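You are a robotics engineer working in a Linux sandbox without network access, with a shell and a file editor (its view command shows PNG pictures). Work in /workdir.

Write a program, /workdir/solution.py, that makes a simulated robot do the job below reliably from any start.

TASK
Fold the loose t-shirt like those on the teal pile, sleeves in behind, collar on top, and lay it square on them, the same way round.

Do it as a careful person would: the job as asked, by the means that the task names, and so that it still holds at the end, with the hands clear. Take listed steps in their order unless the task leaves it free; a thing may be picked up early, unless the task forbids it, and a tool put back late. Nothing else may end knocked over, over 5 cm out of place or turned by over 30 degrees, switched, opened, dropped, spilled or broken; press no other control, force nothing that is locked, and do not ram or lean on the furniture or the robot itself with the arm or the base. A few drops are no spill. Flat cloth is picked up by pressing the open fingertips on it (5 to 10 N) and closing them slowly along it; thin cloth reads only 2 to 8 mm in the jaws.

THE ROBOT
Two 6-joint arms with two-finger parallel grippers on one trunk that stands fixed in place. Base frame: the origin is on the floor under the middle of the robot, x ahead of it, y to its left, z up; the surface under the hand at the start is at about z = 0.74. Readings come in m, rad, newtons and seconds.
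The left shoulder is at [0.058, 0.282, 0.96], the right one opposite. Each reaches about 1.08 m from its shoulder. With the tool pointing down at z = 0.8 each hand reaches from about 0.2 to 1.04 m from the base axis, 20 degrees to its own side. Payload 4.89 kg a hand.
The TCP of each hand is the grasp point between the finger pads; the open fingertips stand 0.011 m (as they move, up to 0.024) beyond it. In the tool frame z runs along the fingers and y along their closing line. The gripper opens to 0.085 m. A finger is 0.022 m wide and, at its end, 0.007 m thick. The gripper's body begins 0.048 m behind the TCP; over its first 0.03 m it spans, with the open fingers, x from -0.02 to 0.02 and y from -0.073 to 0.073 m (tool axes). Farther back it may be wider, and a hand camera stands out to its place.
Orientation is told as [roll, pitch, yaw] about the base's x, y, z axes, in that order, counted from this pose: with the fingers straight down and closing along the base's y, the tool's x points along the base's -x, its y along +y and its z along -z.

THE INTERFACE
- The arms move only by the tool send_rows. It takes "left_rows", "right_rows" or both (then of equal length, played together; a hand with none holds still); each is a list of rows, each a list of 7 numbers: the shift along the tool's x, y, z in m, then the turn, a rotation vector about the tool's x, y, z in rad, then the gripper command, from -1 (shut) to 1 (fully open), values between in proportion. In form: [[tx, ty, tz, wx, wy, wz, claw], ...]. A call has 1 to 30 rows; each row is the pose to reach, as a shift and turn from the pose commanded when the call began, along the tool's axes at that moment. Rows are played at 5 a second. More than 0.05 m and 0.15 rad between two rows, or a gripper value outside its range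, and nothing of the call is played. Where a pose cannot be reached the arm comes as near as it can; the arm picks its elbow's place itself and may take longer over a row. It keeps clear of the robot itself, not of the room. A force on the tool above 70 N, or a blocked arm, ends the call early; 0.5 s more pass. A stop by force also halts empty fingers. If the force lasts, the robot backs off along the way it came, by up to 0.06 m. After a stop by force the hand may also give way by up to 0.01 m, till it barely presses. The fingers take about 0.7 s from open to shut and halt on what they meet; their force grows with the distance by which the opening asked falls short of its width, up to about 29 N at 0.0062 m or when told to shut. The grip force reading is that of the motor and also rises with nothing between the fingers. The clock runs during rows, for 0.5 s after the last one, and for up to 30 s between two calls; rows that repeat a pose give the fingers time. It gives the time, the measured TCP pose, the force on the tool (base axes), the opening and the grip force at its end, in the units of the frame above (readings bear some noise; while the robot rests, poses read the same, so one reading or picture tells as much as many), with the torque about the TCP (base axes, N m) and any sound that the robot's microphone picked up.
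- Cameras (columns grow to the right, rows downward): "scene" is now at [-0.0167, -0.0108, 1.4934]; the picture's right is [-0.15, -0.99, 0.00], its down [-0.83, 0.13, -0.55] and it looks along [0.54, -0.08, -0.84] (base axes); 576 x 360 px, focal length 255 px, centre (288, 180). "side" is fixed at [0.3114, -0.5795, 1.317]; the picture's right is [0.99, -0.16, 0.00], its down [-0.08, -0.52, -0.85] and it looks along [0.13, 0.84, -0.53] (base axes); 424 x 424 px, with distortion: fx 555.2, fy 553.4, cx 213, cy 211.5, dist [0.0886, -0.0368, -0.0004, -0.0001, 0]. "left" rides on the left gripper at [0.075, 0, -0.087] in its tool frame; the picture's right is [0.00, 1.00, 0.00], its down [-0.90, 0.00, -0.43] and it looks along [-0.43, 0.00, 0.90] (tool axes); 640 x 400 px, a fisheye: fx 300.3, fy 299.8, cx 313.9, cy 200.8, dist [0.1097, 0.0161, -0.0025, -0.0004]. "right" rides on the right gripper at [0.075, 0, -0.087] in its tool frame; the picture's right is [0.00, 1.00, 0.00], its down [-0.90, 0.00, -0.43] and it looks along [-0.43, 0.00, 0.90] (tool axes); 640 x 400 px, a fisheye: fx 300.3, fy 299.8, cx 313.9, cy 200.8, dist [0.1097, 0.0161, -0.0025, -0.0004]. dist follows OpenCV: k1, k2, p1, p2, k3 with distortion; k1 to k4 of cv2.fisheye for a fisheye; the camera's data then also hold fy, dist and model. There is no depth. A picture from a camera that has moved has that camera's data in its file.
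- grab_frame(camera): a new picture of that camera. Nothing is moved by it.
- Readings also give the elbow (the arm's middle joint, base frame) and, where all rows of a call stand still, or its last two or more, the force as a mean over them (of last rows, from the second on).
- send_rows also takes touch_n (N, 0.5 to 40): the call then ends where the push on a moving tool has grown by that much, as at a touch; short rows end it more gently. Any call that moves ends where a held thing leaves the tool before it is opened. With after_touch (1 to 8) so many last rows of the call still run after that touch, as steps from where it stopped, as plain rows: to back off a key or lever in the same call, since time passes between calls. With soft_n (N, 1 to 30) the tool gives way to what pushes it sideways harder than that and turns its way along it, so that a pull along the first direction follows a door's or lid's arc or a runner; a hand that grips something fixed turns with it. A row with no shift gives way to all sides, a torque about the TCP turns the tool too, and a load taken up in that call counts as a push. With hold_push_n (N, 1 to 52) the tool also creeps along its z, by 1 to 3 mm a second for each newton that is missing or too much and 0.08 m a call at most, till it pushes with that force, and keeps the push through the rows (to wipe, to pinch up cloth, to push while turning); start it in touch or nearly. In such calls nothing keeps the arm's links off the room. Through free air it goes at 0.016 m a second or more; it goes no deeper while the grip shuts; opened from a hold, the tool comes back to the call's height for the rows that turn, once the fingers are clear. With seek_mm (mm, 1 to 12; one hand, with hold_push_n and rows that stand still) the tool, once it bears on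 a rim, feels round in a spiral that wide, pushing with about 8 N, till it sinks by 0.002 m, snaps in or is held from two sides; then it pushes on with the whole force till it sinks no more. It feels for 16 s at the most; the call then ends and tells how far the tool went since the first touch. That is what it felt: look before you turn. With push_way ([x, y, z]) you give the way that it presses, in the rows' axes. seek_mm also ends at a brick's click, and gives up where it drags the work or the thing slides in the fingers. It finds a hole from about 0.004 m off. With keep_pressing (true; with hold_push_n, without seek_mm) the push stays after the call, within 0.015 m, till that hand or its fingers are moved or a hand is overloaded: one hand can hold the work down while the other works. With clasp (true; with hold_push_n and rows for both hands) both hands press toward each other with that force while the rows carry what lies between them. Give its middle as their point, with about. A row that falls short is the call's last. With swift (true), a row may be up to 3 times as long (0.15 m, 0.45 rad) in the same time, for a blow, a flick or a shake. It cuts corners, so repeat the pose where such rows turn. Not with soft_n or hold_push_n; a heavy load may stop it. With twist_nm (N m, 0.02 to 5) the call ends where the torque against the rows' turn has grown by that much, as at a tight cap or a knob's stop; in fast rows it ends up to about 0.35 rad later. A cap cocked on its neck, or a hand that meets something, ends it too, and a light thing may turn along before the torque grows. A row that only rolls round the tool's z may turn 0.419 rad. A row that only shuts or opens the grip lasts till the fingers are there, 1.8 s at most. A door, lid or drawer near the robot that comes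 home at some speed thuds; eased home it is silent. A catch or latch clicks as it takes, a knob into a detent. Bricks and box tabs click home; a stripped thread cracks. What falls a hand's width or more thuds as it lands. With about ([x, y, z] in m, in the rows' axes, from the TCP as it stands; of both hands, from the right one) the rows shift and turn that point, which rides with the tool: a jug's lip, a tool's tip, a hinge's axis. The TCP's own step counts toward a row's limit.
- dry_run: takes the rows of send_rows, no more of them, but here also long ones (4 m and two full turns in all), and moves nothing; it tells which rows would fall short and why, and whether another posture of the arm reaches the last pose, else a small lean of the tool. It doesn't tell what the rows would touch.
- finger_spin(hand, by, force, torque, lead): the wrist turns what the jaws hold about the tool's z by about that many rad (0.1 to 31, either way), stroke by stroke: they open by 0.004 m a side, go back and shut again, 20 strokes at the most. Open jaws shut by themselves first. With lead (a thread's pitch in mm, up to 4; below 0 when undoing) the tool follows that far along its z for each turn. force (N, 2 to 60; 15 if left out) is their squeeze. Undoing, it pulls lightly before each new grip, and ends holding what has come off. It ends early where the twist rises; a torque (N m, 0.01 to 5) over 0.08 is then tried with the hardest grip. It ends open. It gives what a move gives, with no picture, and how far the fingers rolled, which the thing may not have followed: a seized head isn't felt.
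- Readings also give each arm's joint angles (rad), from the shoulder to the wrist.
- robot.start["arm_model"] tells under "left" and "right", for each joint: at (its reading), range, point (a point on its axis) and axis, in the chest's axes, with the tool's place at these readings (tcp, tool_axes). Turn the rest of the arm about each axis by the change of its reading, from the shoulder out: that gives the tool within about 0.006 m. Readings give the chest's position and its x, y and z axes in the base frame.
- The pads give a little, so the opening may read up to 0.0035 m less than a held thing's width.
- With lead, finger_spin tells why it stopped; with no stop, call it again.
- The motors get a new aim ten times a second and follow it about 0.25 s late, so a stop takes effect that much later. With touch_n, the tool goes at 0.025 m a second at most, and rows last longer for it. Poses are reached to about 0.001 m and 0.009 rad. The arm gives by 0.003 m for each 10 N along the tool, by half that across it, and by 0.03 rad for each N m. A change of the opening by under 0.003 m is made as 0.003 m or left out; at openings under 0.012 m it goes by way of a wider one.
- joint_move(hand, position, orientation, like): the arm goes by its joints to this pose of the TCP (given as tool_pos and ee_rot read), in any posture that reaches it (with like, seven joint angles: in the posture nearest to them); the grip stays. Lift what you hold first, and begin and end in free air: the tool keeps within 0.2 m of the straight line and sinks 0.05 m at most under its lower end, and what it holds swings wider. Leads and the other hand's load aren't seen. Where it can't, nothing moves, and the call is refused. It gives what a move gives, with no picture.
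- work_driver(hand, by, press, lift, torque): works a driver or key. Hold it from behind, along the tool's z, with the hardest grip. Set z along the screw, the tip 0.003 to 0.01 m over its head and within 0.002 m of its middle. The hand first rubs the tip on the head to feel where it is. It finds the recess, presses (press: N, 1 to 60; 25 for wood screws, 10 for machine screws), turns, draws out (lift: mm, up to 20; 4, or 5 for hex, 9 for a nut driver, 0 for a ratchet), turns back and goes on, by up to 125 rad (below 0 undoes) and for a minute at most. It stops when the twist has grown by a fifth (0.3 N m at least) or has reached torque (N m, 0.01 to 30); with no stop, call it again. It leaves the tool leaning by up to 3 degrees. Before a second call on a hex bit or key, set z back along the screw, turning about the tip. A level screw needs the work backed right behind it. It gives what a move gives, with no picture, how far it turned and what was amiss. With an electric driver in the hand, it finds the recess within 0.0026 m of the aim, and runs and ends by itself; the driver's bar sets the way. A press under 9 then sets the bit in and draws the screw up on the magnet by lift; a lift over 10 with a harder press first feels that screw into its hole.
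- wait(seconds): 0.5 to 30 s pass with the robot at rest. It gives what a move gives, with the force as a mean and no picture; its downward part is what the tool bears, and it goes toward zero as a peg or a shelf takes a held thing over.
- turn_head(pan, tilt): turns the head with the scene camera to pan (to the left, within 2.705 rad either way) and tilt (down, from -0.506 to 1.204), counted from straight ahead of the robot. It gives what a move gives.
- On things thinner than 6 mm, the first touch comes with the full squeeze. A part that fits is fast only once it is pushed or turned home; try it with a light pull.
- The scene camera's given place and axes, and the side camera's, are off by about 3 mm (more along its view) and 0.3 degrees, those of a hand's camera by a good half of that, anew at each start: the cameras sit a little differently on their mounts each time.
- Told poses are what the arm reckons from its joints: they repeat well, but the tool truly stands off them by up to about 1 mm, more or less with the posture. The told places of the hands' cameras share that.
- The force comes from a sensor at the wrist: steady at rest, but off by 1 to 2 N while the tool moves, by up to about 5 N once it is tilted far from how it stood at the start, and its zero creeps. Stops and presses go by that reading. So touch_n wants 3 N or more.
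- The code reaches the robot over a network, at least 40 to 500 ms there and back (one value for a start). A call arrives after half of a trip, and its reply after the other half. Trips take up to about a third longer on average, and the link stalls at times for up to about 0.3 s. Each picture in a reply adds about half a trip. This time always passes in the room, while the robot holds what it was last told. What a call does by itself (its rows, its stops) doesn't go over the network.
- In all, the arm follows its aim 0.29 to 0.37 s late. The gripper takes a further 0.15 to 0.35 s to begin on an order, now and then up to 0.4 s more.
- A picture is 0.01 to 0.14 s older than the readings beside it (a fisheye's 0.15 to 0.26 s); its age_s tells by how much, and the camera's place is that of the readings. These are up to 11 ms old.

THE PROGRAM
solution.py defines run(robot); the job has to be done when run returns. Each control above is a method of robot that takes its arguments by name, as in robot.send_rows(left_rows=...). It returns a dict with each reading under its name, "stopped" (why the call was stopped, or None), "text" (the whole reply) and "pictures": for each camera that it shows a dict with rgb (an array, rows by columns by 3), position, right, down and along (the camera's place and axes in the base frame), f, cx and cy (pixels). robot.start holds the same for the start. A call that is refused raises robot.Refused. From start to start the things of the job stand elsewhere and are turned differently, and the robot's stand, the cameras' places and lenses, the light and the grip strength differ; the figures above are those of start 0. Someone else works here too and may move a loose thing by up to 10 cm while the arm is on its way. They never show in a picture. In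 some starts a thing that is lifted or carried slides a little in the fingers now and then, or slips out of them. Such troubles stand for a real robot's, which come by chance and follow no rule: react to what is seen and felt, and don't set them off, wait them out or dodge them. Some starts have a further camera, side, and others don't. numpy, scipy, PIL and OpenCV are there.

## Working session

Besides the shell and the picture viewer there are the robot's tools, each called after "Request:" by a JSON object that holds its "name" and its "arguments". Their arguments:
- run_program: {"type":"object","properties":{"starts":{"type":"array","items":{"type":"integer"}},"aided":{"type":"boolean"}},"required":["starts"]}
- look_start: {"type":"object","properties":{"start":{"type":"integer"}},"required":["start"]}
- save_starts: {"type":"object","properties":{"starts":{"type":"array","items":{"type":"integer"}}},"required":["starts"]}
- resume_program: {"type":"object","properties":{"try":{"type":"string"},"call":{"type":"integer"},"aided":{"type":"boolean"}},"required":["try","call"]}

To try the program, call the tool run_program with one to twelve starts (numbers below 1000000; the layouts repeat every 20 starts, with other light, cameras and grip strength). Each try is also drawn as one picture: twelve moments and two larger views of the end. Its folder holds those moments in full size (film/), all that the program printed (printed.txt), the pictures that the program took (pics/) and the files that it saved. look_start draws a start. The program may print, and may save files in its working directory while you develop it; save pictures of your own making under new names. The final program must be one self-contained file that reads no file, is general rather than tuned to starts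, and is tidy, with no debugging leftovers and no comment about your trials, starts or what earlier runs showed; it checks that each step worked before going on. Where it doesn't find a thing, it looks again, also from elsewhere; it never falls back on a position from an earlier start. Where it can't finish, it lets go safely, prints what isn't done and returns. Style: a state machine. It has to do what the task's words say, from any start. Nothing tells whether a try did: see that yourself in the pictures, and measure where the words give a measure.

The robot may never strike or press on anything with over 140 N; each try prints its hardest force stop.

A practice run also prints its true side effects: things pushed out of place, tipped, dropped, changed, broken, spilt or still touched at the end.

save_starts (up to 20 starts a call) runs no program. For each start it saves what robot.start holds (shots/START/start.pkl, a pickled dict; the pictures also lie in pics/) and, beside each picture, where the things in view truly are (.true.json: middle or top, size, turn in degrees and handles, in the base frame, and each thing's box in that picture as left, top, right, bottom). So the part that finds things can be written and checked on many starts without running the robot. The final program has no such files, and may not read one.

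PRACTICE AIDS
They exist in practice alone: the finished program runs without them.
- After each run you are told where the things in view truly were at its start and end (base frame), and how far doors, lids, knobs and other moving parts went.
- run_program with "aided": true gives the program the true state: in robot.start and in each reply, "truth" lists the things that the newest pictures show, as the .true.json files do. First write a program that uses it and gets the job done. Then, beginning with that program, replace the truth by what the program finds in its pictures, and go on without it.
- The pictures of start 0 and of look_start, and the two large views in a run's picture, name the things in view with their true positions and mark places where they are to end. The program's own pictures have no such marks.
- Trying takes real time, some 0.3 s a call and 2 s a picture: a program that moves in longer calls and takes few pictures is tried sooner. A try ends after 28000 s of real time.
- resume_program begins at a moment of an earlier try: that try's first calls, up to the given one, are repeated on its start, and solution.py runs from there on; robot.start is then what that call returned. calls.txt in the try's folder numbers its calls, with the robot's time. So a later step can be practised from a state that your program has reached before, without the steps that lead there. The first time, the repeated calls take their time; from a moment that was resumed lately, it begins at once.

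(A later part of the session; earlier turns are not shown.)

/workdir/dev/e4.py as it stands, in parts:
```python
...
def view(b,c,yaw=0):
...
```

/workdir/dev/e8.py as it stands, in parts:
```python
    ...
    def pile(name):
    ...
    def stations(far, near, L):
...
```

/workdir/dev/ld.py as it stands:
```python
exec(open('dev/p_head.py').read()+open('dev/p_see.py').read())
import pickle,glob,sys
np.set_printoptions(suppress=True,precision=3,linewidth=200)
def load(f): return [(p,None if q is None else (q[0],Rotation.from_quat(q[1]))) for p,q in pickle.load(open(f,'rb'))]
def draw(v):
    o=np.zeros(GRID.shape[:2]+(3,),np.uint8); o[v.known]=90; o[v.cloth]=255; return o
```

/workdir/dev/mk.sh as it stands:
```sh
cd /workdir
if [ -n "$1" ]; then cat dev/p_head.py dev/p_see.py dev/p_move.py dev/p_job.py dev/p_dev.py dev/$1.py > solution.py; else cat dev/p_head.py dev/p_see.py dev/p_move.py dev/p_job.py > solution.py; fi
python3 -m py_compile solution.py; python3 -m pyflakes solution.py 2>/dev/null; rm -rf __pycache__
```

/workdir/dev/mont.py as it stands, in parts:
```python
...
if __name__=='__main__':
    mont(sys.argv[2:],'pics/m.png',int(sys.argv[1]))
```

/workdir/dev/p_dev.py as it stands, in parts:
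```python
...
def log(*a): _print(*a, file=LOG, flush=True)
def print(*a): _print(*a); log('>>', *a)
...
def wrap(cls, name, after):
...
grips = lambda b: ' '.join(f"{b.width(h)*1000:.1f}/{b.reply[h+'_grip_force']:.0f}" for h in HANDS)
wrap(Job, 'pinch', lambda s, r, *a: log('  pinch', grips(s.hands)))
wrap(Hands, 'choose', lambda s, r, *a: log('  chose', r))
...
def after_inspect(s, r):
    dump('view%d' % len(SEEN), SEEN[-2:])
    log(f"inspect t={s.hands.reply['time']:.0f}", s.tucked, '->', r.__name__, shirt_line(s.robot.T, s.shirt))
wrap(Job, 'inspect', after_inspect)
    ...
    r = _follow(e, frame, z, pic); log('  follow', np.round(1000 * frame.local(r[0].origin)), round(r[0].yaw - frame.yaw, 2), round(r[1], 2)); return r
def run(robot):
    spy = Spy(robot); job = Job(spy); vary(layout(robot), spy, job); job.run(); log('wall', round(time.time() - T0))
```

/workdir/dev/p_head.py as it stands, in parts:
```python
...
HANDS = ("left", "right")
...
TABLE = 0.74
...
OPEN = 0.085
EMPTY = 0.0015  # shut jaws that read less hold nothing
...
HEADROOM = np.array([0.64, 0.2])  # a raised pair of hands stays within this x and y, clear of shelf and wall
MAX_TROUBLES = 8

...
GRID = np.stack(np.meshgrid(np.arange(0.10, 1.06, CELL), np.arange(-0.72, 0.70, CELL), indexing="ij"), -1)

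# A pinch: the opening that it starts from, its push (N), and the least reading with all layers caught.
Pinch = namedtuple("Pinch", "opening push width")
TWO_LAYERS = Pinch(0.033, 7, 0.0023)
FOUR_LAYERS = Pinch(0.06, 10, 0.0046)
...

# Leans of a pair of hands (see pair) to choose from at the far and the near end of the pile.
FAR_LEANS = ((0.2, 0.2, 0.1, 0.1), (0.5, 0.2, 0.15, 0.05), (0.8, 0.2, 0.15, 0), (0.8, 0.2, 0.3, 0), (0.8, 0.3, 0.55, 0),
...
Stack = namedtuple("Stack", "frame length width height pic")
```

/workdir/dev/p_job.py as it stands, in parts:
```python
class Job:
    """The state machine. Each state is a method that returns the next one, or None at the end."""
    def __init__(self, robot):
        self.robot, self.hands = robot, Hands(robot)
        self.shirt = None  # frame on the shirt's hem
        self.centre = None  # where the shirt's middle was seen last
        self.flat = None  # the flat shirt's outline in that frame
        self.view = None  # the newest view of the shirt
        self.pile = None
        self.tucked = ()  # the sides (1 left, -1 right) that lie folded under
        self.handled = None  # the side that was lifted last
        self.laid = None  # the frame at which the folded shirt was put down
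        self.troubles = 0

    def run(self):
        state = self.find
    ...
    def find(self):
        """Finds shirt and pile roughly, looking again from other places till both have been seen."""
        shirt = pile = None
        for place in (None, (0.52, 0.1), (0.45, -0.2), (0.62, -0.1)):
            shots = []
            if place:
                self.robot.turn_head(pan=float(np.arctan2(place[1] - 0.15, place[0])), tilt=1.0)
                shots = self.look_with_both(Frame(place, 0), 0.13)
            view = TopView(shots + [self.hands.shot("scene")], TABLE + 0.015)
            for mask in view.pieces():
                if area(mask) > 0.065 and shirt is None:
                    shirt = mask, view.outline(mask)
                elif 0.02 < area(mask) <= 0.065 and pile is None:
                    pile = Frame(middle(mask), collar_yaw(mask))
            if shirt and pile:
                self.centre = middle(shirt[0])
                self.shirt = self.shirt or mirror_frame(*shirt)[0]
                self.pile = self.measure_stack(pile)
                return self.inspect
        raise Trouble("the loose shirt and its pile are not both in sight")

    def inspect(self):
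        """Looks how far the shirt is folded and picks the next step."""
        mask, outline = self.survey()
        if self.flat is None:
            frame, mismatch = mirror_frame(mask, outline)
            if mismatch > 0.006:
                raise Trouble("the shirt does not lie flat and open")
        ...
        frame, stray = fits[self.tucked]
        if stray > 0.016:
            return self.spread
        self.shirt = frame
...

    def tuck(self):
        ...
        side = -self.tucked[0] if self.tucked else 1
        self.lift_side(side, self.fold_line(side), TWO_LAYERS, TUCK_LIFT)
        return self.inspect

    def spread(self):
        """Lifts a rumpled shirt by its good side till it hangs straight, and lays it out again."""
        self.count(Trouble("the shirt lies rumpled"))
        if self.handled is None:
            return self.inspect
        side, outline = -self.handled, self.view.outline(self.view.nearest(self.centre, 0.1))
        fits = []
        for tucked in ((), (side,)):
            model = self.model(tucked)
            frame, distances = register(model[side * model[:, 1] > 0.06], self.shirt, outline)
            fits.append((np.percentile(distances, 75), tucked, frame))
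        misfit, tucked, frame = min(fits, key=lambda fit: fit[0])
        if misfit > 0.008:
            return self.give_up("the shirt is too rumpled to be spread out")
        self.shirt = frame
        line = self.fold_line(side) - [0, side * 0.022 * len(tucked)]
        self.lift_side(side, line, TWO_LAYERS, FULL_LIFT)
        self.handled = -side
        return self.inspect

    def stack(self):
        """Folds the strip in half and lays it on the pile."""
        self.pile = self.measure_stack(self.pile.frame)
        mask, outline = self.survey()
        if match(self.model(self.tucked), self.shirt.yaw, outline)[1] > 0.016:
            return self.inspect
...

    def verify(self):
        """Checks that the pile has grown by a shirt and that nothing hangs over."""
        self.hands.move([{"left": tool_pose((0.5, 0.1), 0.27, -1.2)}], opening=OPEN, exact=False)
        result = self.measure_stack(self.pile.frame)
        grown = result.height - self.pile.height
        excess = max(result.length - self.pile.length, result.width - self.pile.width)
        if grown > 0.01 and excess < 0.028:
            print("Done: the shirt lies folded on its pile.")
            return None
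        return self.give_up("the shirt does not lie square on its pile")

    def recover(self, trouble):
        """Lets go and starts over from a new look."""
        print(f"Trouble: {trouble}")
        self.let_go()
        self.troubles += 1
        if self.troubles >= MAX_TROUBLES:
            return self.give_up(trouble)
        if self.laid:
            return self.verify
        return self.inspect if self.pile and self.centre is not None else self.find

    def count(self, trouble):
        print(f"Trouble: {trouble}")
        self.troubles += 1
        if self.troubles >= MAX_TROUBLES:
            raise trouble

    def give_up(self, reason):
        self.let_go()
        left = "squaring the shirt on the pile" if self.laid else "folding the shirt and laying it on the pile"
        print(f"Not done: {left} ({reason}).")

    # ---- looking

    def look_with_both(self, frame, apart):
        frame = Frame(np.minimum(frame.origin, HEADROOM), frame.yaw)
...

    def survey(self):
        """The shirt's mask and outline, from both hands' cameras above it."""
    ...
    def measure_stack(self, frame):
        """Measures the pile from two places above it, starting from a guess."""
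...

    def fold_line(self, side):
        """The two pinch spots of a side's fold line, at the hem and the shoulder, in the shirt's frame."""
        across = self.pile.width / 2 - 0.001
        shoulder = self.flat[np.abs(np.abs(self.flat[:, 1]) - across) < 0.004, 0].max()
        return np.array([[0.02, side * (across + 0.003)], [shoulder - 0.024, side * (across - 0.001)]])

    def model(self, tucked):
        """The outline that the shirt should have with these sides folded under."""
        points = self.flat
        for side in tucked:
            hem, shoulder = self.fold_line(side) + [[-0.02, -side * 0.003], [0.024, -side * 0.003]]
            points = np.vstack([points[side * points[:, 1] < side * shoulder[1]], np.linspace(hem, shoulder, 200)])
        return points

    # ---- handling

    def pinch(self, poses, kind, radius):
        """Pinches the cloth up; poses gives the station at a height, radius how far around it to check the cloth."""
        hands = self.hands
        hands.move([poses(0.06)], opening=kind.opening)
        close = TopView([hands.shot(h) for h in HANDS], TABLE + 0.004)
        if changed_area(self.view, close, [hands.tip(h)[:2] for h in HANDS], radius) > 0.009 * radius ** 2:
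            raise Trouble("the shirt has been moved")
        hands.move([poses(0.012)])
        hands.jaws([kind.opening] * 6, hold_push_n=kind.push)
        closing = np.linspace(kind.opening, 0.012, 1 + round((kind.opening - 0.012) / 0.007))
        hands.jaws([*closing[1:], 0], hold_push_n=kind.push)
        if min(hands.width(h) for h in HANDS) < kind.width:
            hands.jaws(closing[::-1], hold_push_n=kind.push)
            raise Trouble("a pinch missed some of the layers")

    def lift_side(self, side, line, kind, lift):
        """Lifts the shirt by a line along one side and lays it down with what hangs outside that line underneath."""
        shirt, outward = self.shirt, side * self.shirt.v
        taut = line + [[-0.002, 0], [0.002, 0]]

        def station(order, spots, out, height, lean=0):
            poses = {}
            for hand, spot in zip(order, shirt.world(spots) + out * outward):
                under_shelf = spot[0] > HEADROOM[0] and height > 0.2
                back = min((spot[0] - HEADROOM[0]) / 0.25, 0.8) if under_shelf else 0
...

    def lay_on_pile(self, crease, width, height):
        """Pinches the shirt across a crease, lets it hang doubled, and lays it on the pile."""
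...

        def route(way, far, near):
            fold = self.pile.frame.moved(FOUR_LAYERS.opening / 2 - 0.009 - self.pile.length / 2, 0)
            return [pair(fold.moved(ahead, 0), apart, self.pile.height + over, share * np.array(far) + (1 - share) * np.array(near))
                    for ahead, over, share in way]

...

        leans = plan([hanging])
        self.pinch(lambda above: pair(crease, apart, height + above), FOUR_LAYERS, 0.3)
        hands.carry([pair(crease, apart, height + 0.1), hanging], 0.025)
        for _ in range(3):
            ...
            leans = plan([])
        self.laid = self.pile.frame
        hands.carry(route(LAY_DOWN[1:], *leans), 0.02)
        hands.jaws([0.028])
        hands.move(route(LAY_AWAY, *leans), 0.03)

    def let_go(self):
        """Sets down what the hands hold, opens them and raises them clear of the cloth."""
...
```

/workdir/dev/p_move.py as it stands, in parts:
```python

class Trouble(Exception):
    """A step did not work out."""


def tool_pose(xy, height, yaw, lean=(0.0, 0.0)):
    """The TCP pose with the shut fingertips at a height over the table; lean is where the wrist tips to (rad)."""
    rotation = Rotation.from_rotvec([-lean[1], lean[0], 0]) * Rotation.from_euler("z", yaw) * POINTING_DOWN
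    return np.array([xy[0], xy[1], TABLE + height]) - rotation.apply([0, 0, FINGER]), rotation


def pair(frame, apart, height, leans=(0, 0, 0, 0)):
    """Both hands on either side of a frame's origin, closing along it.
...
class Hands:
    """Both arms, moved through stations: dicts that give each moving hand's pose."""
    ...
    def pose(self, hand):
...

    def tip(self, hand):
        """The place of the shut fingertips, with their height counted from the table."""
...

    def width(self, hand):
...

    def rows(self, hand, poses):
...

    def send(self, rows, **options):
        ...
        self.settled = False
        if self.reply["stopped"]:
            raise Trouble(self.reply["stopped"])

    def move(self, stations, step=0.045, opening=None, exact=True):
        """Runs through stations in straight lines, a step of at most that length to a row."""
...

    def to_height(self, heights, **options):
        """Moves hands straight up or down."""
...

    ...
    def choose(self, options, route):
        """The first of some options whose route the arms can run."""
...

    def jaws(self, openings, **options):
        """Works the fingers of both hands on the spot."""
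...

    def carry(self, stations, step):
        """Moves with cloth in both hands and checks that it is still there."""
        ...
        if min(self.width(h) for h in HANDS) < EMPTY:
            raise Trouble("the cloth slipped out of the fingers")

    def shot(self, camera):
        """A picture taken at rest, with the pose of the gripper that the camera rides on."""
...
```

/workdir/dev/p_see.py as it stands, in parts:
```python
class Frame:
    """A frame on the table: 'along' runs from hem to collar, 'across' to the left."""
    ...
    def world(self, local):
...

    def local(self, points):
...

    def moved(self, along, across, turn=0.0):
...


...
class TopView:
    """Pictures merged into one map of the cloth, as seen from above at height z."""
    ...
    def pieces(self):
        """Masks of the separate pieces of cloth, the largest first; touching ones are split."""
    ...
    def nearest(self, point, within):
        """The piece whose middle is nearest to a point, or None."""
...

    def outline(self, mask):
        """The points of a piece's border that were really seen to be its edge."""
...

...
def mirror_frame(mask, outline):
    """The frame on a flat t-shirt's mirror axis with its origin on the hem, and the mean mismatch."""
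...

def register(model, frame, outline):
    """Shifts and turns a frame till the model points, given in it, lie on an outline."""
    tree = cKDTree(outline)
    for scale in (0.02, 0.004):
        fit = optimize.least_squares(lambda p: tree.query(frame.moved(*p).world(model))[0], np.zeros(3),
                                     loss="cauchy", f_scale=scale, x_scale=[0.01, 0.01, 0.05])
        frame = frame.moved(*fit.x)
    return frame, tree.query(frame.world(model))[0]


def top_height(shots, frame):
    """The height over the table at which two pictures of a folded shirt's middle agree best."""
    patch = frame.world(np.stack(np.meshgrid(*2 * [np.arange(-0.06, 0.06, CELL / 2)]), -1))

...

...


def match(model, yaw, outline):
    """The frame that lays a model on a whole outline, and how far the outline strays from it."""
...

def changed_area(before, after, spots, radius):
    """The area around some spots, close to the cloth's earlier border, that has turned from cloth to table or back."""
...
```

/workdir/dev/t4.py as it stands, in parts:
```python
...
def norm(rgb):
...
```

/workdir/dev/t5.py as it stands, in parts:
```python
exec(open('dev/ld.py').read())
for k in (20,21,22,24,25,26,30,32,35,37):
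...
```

```bash
cd /workdir; ls runs/012_start40/*.pkl runs/012_start47/*.pkl | xargs -n1 basename | tr '\n' ' '; sed -n 48,64p runs/012_start47/calls.txt | tr '\n' ';'; cat > dev/t6.py <<'E'
exec(open('dev/ld.py').read())
import re
ims=[]
for k in (40,47):
    fs=sorted(glob.glob(f'runs/012_start{k}/view*.pkl'),key=lambda f:int(re.findall(r'view(\d+)',f)[0]))
    for f in fs[2:7] if k==40 else fs[2:5]:
        sh=load(f); ims.append(sh[0][0]['rgb'][40:330,100:540,::-1].copy()); cv2.putText(ims[-1],f[9:],(5,20),0,0.6,(0,0,255),1)
cv2.imwrite('pics/m.png',np.vstack([np.hstack(ims[:4]),np.hstack(ims[4:8])]))
E
python3 dev/t6.py
```

```text
stack19.pkl stack3.pkl view13.pkl view17.pkl view25.pkl view29.pkl view33.pkl view37.pkl view41.pkl view5.pkl view9.pkl stack15.pkl stack3.pkl view13.pkl view21.pkl view25.pkl view5.pkl view9.pkl 48 71.2 s grab_frame;49 73.8 s send_rows;50 74.9 s wait;51 75.0 s grab_frame;52 75.2 s grab_frame;53 75.7 s dry_run;54 75.8 s dry_run;55 77.9 s send_rows;56 79.0 s wait;57 79.1 s grab_frame;58 79.3 s grab_frame;59 80.7 s send_rows;60 82.6 s send_rows;61 85.0 s send_rows;62 86.5 s send_rows;63 88.5 s send_rows;64 90.0 s send_rows;
```

View /workdir/pics/m.png

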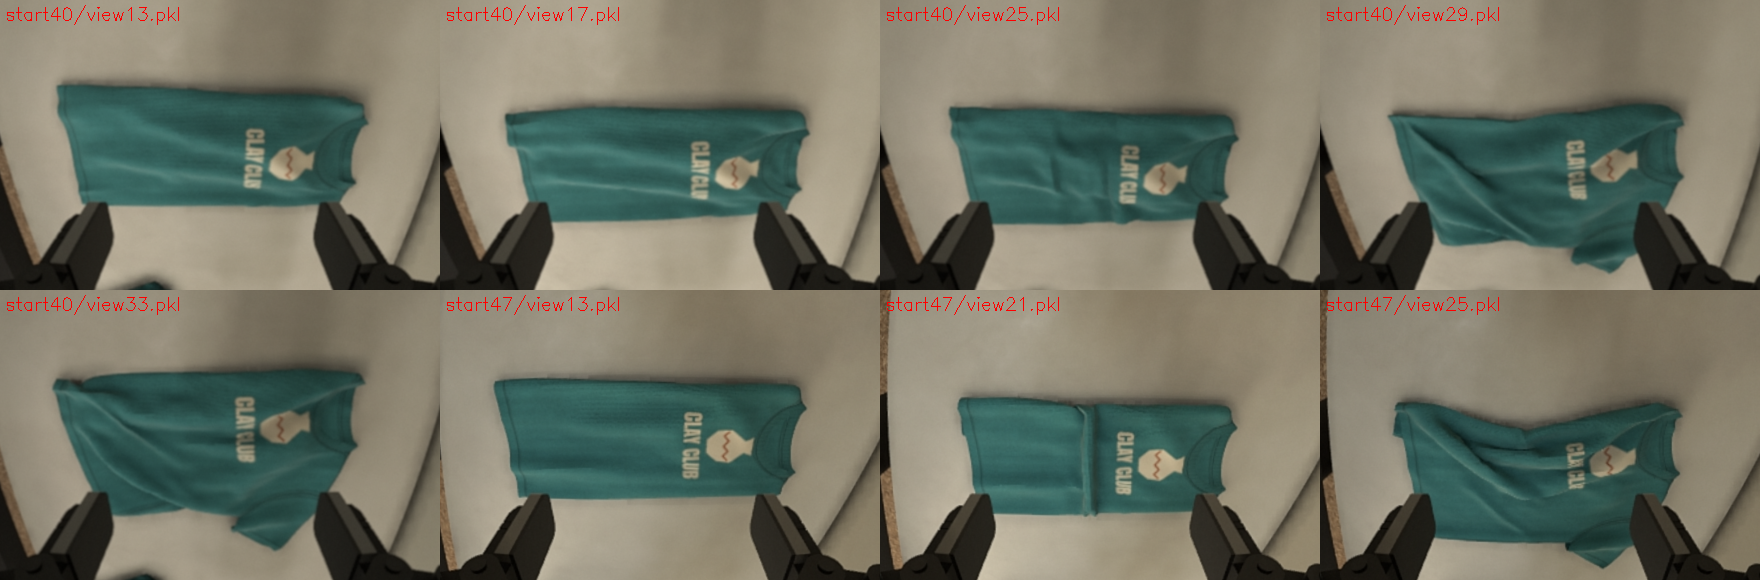

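```bash
cd /workdir; tail -8 runs/012_start52/log.txt | cut -c1-150; tail -16 runs/012_start52/calls.txt | tr '\n' ';'; python3 - <<'E'
s=open('dev/p_see.py').read()
a=s.index('def register'); b=s.index('def top_height')
s=s[:a]+'''def register(model, frame, outline):
    """Shifts and turns a frame till the model points, given in it, lie on an outline; also gives their distances."""
    tree = cKDTree(outline)
    for scale in np.geomspace(0.04, 0.004, 60):
        distances, index = tree.query(frame.world(model))
        weights, seen = 1 / (1 + (distances / scale) ** 2), frame.local(outline[index])
        pivot, goal = np.average(model, 0, weights), np.average(seen, 0, weights)
        spread = (weights[:, None] * (model - pivot)).T @ (seen - goal)
        frame = frame.moved(*goal, np.arctan2(spread[0, 1] - spread[1, 0], np.trace(spread))).moved(*-pivot)
    return frame, tree.query(frame.world(model))[0]


'''+s[b:]
open('dev/p_see.py','w').write(s)
E
cat > dev/t7.py <<'E'
exec(open('dev/ld.py').read()+open('dev/p_move.py').read()+open('dev/p_job.py').read())
import re,time
for d in sorted(glob.glob(sys.argv[1])):
    fs=sorted(glob.glob(d+'/view*.pkl'),key=lambda f:int(re.findall(r'view(\d+)',f)[0]))
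    j=Job.__new__(Job); j.pile=Stack(None,0.224,0.179,0.036,None); out=[]
    for i,f in enumerate(fs[:4]):
        v=TopView(load(f),0.744); m=v.pieces()[0]; ol=v.outline(m)
        if i==0: fr,e=mirror_frame(m,ol); j.flat=fr.local(ol); out.append(round(e*1000,1)); continue
        t=time.time(); fits={t:match(j.model(t),fr.yaw,ol) for t in ((),(1,),(-1,),(1,-1))}; b=min(fits,key=lambda t:fits[t][1])
        out.append((b,round(fits[b][1]*1000),np.round(1000*fr.local(fits[b][0].origin)).tolist(),round(time.time()-t,1)))
    print(d[-2:],out)
E
python3 dev/t7.py 'runs/012_*' | sed 's/np.float64//g'
```

```text
  chose (-0.25, -0.3, 0.15, 0.15)
  pinch 7.6/14 8.9/16
  follow [0. 0.] 0.0 0.98
>> Trouble: an arm fell short of its goal
  stack [0.227 0.187 0.066] [-107.   -3.] 1.3
END own [[198,41,48],[199,-58,46],[161,43,60],[148,-17,50]] neck [225,-1,43] hull [[12,87],[20,-93],[223,-90],[217,98]] top 0.817 0.29
>> Done: the shirt lies folded on its pile.
wall 1509
61 95.7 s send_rows;62 103.4 s send_rows;63 106.6 s send_rows;64 109.7 s send_rows;65 110.9 s wait;66 111.0 s grab_frame;67 116.6 s send_rows;68 119.6 s send_rows;69 122.3 s send_rows;70 124.9 s send_rows;71 126.6 s send_rows;72 127.7 s wait;73 127.9 s grab_frame;74 129.3 s send_rows;75 130.4 s wait;76 130.6 s grab_frame;40 [(1.0), ((1,), 5, [0.0, 22.0], 0.1), ((1, -1), 17, [0.0, -3.0], 0.1), ((1, -1), 9, [-1.0, 10.0], 0.1)]
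41 [(1.8), ((1,), 4, [1.0, 21.0], 0.1), ((1, -1), 9, [-1.0, -1.0], 0.1)]
44 [(1.4), ((1,), 4, [1.0, 16.0], 0.1), ((1, -1), 8, [-3.0, 3.0], 0.1)]
45 [(1.8), ((1,), 5, [1.0, 20.0], 0.1), ((1, -1), 11, [0.0, -0.0], 0.1)]
47 [(1.2), ((1,), 4, [1.0, 20.0], 0.1), ((1, -1), 10, [-2.0, -3.0], 0.1), ((1, -1), 24, [-1.0, -7.0], 0.1)]
48 [(2.3), ((1,), 5, [-0.0, 20.0], 0.1), ((1, -1), 8, [-3.0, 2.0], 0.1)]
51 [(1.0), ((1,), 7, [-3.0, 26.0], 0.1), ((1, -1), 6, [-6.0, 5.0], 0.1)]
52 [(1.5), ((1,), 4, [3.0, 17.0], 0.1), ((1, -1), 9, [-1.0, -3.0], 0.1)]
53 [(2.5), ((1,), 5, [2.0, 20.0], 0.1), ((1, -1), 14, [0.0, -1.0], 0.1), ((1, -1), 8, [1.0, 4.0], 0.1)]
54 [(1.4), ((1,), 5, [2.0, 20.0], 0.1), ((1, -1), 9, [-1.0, 4.0], 0.1)]
58 [(1.6), ((1,), 4, [1.0, 19.0], 0.1), ((1, -1), 9, [-3.0, -4.0], 0.1)]
59 [(1.0), ((1,), 4, [1.0, 22.0], 0.1), ((1, -1), 7, [-4.0, 4.0], 0.1)]
```

```bash
cd /workdir; python3 - <<'E'
def sub(s,a,b):
    assert s.count(a)==1,(s.count(a),a); return s.replace(a,b)
h=open('dev/p_head.py').read()
a=h.index('# A pinch:'); b=h.index('# Leans of a pair')
h=h[:a]+'''# A pinch: the opening that it starts from, its push (N), and the least thickness with all layers caught.
Pinch = namedtuple("Pinch", "opening push thickness")
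OPEN_SIDE = Pinch(0.033, 7, 0.0035)
FOLDED_SIDE = Pinch(0.045, 9, 0.0035)
STRIP = Pinch(0.065, 10, 0.0055)

# Ways of a pinched side line: (outward from where it lay, height, share of the outward lean).
TUCK_LIFT = ((-0.01, 0.03, 0), (-0.06, 0.11, 0))
FULL_LIFT = ((-0.01, 0.03, 0), (-0.12, 0.22, 0), (-0.28, 0.36, 0), (-0.27, 0.31, 0))
TUCK_DOWN = ((-0.15, 0.17, 0), (-0.13, 0.14, 0), (-0.07, 0.07, 0.5), (-0.03, 0.03, 1))

# Ways over the pile: (ahead of where the fold is let go, height over the pile, share of the far leans).
LAY_DOWN = ((0.255, 0.255, 1), (0.25, 0.21, 1), (0.18, 0.155, 0.7), (0.092, 0.085, 0.3), (0.032, 0.038, 0), (0, 0.018, 0))
LAY_AWAY = ((0.008, 0.058, 0), (0.08, 0.115, 0.25), (0.16, 0.19, 0.7))

'''+h[b:]
h=sub(h,"MAX_TROUBLES = 8","MAX_STRAY = 0.024  # an outline that strays farther from what it should be is rumpled\nMAX_TROUBLES = 8")
open('dev/p_head.py','w').write(h)

m=open('dev/p_move.py').read()
m=sub(m,'''class Trouble(Exception):
    """A step did not work out."""
''','''class Trouble(Exception):
    """A step did not work out."""


class Slip(Trouble):
    """The robot has felt cloth leave a hand."""
''')
m=sub(m,'''        if self.reply["stopped"]:
            raise Trouble(self.reply["stopped"])
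''','''        stopped = self.reply["stopped"]
        if stopped:
            raise (Slip if "left the tool" in stopped else Trouble)(stopped)
''')
a=m.index('    def move('); b=m.index('    def to_height')
m=m[:a]+'''    def track(self, stations, step):
        """Poses on straight lines through the stations, at most a step apart."""
        hands = list(stations[0])
        last, track = {h: self.pose(h) for h in hands}, []
        for station in stations:
            shifts = {h: station[h][0] - last[h][0] for h in hands}
            turns = {h: (last[h][1].inv() * station[h][1]).as_rotvec() for h in hands}
            count = 1 + int(max(max(np.linalg.norm(shifts[h]) / step, np.linalg.norm(turns[h]) / 0.13) for h in hands))
            track += [{h: (last[h][0] + t * shifts[h], last[h][1] * Rotation.from_rotvec(t * turns[h])) for h in hands}
                      for t in np.arange(1, count + 1) / count]
            last = station
        return track

    def distance(self, station):
        return max(np.linalg.norm(self.pose(h)[0] - station[h][0]) for h in station)

    def move(self, stations, step=0.045, opening=None, exact=True):
        """Runs through the stations; falling short of them is a trouble only if exact."""
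        track = self.track(stations, step)
        if opening is not None:
            self.opening.update({h: opening for h in stations[0]})
        while track:
            part, track = track[:30], track[30:]
            try:
                self.send({h: self.rows(h, [poses[h] for poses in part]) for h in part[0]})
            except Slip:
                if any(self.opening[h] == 0 and self.width(h) < EMPTY for h in part[0]):
                    raise
                reached = int(np.argmin([self.distance(poses) for poses in part]))
                track = (self.track(part[reached + 1:], step) if part[reached + 1:] else []) + track
                continue
            if self.distance(part[-1]) > 0.012:
                if exact:
                    raise Trouble("an arm fell short of its goal")
                return

'''+m[b:]
m=sub(m,'''    def carry(self''','''    def shut(self, push):
        """Closes both hands slowly while their fingertips press on the cloth."""
        for _ in range(4):
            start = max(self.width(h) for h in HANDS)
            try:
                return self.jaws([*np.arange(0.012, start - 0.004, 0.007)[::-1], 0], hold_push_n=push)
            except Slip:
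                pass

    def thickness(self):
        """The thinner of the two pinches, with the give of cloth and pads under the grip allowed for."""
        return min(self.width(h) + 3e-5 * self.reply[h + "_grip_force"] for h in HANDS)

    def carry(self''')
m=sub(m,'raise Trouble("the cloth slipped out of the fingers")','raise Slip("the cloth slipped out of the fingers")')
open('dev/p_move.py','w').write(m)

j=open('dev/p_job.py').read()
j=j.replace("stray > 0.016","stray > MAX_STRAY").replace("[1] > 0.016","[1] > MAX_STRAY")
j=sub(j,'''        self.lift_side(side, self.fold_line(side), TWO_LAYERS, TUCK_LIFT)
''','''        line = self.fold_line(side)
        self.lift_side(side, line, line, OPEN_SIDE, TUCK_LIFT, 0.007 if self.tucked else 0.013)
''')
a=j.index('    def spread('); b=j.index('    def stack(')
j=j[:a]+'''    def spread(self):
        """Lifts a rumpled shirt by its good side till it hangs straight, and lays it out again."""
        mask = self.view.nearest(self.centre, 0.1)
        outline, fits = self.view.outline(mask), []
        for side in (-self.handled,) if self.handled else (1, -1):
            for tucked in ((), (side,)):
                model = self.model(tucked)
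                frame, distances = register(model[side * model[:, 1] > 0.04], self.shirt, outline)
                fits.append((np.percentile(distances, 75), side, tucked, frame))
        misfit, side, tucked, self.shirt = min(fits, key=lambda fit: fit[0])
        if misfit > 0.01:
            return self.give_up("the shirt is too rumpled to be spread out")
        line = self.fold_line(side) - [0, side * 0.016 * len(tucked)]
        along, across = self.shirt.local(GRID[mask]).T
        ends = [along[np.abs(across - line[k, 1]) < 0.006] for k in (0, 1)]
        if not all(len(end) for end in ends):
            return self.give_up("the shirt is too rumpled to be spread out")
        spots = np.column_stack([[ends[0].min() + PINCH_INSET, ends[1].max() - PINCH_INSET], line[:, 1]])
        self.lift_side(side, spots, line, FOLDED_SIDE if tucked else OPEN_SIDE, FULL_LIFT, 0.04)
        self.handled = -side
        return self.inspect

'''+j[b:]
j=sub(j,'''        if stray > MAX_STRAY:
            return self.spread
''','''        if stray > MAX_STRAY:
            return self.recover("the shirt lies rumpled", self.spread)
''')
a=j.index('    def verify('); b=j.index('    def give_up(')
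j=j[:a]+'''    def verify(self):
        """Checks that the pile has grown by a shirt and that nothing hangs over."""
        self.let_go()
        self.hands.move([{"left": tool_pose((0.5, 0.1), 0.27, -1.2)}], opening=OPEN, exact=False)
        self.result = self.measure_stack(self.pile.frame)
        grown = self.result.height - self.pile.height
        excess = max(self.result.length - self.pile.length, self.result.width - self.pile.width)
        if grown > 0.01 and excess < 0.028:
            print("Done: the shirt lies folded on its pile.")
            return None
        return self.recover("the shirt does not lie square on its pile", self.restack)

    def restack(self):
        """Takes the folded shirt up again by its fold and lays it on the pile anew."""
        frame, agreement = follow(self.pile.pic, self.laid, TABLE + self.result.height, self.result.pic)
        if agreement < 0.5:
            return self.give_up("the shirt has come unfolded")
        self.look_with_both(Frame(self.centre, self.shirt.yaw), 0.13)
        crease = frame.moved(STRIP.opening / 2 + 0.004 - self.pile.length / 2, 0)
        self.lay_on_pile(crease, self.pile.width, self.result.height)
        return self.verify

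    def recover(self, trouble, then=None):
        """Lets go and goes on with the given state, or else from a new look."""
        print(f"Trouble: {trouble}")
        self.let_go()
        self.troubles += 1
        if self.troubles >= MAX_TROUBLES:
            return self.give_up(trouble)
        if then:
            return then
        if self.laid:
            return self.verify
        return self.find if self.lost else self.inspect

'''+j[b:]
j=sub(j,'''        self.troubles = 0

    def run''','''        self.result = None  # the pile with the folded shirt on it
        self.lost = True  # whether shirt or pile has to be searched for
        self.troubles = 0

    def run''')
j=j.replace("        self.centre = None\n        raise","        self.lost = True\n        raise")
j=sub(j,'''                self.pile = self.measure_stack(pile)
''','''                self.pile, self.lost = self.measure_stack(pile), False
''')
a=j.index('    def fold_line('); b=j.index('    def lay_on_pile(')
j=j[:a]+'''    def fold_line(self, side):
        """The two pinch spots of a side's fold line, at the hem and the shoulder, in the shirt's frame."""
        across = self.pile.width / 2 - 0.001
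        shoulder = self.flat[np.abs(np.abs(self.flat[:, 1]) - across) < 0.004, 0].max()
        return np.array([[PINCH_INSET, side * across], [shoulder - PINCH_INSET, side * across]])

    def model(self, tucked):
        """The outline that the shirt should have with these sides folded under."""
        points = self.flat
        for side in tucked:
            hem, shoulder = self.fold_line(side) + [[-PINCH_INSET, 0], [PINCH_INSET, -side * 0.004]]
            points = np.vstack([points[side * points[:, 1] < side * shoulder[1]], np.linspace(hem, shoulder, 200)])
        return points

    # ---- handling

    def check_unmoved(self, radius):
        """Compares the cloth within a radius of the lowered hands with the last survey."""
        close = TopView([self.hands.shot(h) for h in HANDS], TABLE + 0.004)
        if changed_area(self.view, close, [self.hands.tip(h)[:2] for h in HANDS], radius) > 0.009 * radius ** 2:
            raise Trouble("the shirt has been moved")

    def pinch(self, station, kind):
        """Pinches the cloth up from a station just over it, wider each time till all layers are caught.

        Gives the opening that did it.
        """
        for attempt in range(3):
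            opening, push = kind.opening + 0.009 * attempt, kind.push + 2 * attempt
            self.hands.move([station], opening=opening)
            self.hands.jaws([opening] * 6, hold_push_n=push)
            self.hands.shut(push)
            if self.hands.thickness() >= kind.thickness:
                return opening
            self.hands.jaws(np.linspace(0.015, opening, 5), hold_push_n=push)
        raise Trouble("the pinch keeps missing some of the layers")

    def lift_side(self, side, spots, line, kind, lift, pull):
        """Lifts the shirt by two spots, held taut on a line, and lays it down with all outside that line underneath.

        It ends with a pull outward that smooths the shirt.
        """
        shirt, outward = self.shirt, side * self.shirt.v
        taut = line + [[-0.002, 0], [0.002, 0]]

        def station(order, places, out, height, lean=0):
            poses = {}
            for hand, place in zip(order, shirt.world(places) + out * outward):
                back = np.clip((place[0] - HEADROOM[0]) / 0.25, 0, 0.8) if height > 0.2 else 0
                poses[hand] = tool_pose(place, height, shirt.yaw, 0.15 * lean * outward - [back, 0])
            return poses

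        def route(order, end):
            way = lift + TUCK_DOWN + ((end, 0.008, 1), (end + 0.012, 0.035, 1), (end + 0.01, 0.14, 0))
            return [station(order, taut, *point) for point in way]

        order = self.hands.choose((HANDS[::-side], HANDS[::side]),
                                  lambda order: [station(order, spots, 0, 0.0)] + route(order, pull))
        self.hands.move([station(order, spots, 0, 0.06)], opening=kind.opening)
        self.check_unmoved(0.13)
        opening = self.pinch(station(order, spots, 0, 0.012), kind)
        self.handled = side
        *carried, up, away = route(order, pull - (opening - kind.opening) / 2)
        try:
            self.hands.carry(carried, 0.025)
        except Slip:
            self.hands.move([{h: pose for h, pose in poses.items() if self.hands.width(h) > EMPTY} or poses
                             for poses in carried[-2:]], 0.025, exact=False)
            raise
        self.hands.jaws([0.02])
        self.hands.move([up, away], 0.03, exact=False)

'''+j[b:]
j=sub(j,'''        def route(way, far, near):
            fold = self.pile.frame.moved(FOUR_LAYERS.opening / 2 - 0.009 - self.pile.length / 2, 0)
''','''        opening = STRIP.opening

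        def route(way, far, near):
            fold = self.pile.frame.moved(opening / 2 - 0.013 - self.pile.length / 2, 0)
''')
j=sub(j,'''        self.pinch(lambda above: pair(crease, apart, height + above), FOUR_LAYERS, 0.3)
''','''        hands.move([pair(crease, apart, height + 0.06)], opening=opening)
        if not self.laid:
            self.check_unmoved(0.3)
        opening = self.pinch(pair(crease, apart, height + 0.012), STRIP)
''')
j=sub(j,"hands.move(route(LAY_AWAY, *leans), 0.03)","hands.move(route(LAY_AWAY, *leans), 0.03, exact=False)")
j=sub(j,"        self.laid = self.pile.frame\n","        self.laid = self.pile.frame\n")
open('dev/p_job.py','w').write(j)
h=open('dev/p_head.py').read()
h=sub(h,"MAX_STRAY","PINCH_INSET = 0.022  # from hem and shoulder to the pinches on a side's fold line\nMAX_STRAY")
open('dev/p_head.py','w').write(h)
d=open('dev/p_dev.py').read()
d=sub(d,"wrap(Job, 'pinch', lambda s, r, *a: log('  pinch', grips(s.hands)))","wrap(Hands, 'shut', lambda s, r, *a: log('  pinch', grips(s), round(s.thickness() * 1000, 2)))")
d=sub(d,"r.__name__,","r and r.__name__,")
d=sub(d,"def run(robot):","_match = match\ndef match(*a):\n    r = _match(*a)\n    if r[1] < 0.05: log('  stray', round(r[1] * 1000))\n    return r\ndef run(robot):")
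open('dev/p_dev.py','w').write(d)
E
cat > dev/v2.py <<'E'
def vary(k, spy, job):
    """Fault injection: a hand lets go in mid-air, a thin pinch, or a misplaced pile."""
    mode = {0: 'drop', 1: 'drop', 2: 'drop', 3: 'drop', 9: 'drop', 11: 'drop', 5: 'thin', 8: 'thin', 13: 'off', 16: 'off', 15: 'off'}.get(k)
    log('PARAM', k, mode)
    if mode == 'drop':
        nth, hand, row = {0: (1, 'right', 8), 1: (1, 'left', 12), 2: (2, 'right', 8), 3: (2, 'left', 12), 9: (2, 'right', 3), 11: (1, 'left', 16)}[k]
        count = [0]; carry = Hands.carry
        def faulty(self, stations, step):
            count[0] += 1
            if count[0] != nth: return carry(self, stations, step)
            carry(self, self.track(stations, step)[:row], step + 0.01)
            for w in (0.03, 0):
                self.send({hand: [[0, 0, 0, 0, 0, 0, 2 * w / OPEN - 1]]})
            log('  dropped', grips(self)); raise Slip('injected')
        Hands.carry = faulty
    if mode == 'thin':
        count = [0]; th = Hands.thickness; sh = Hands.shut
        def shut(self, push): count[0] += 1; return sh(self, push)
        Hands.shut = shut
        Hands.thickness = lambda self: 0.001 if count[0] in ((1, 4) if k == 5 else (2, 4, 5)) else th(self)
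    if mode == 'off':
        global follow
        f0 = follow; off = {13: (0.04, 0, 0), 16: (0, 0.04, 0.1), 15: (-0.04, -0.02, 0)}[k]
        def follow(e, frame, z, pic):
            if job.laid: return f0(e, frame, z, pic)
            return frame, 1.0
        lay = Job.lay_on_pile
        def shifted(self, *a):
            if self.laid: return lay(self, *a)
            true = self.pile; self.pile = true._replace(frame=true.frame.moved(*off)); lay(self, *a); self.pile = true
        Job.lay_on_pile = shifted
E
sh dev/mk.sh v2
```

```text
(no output)
```

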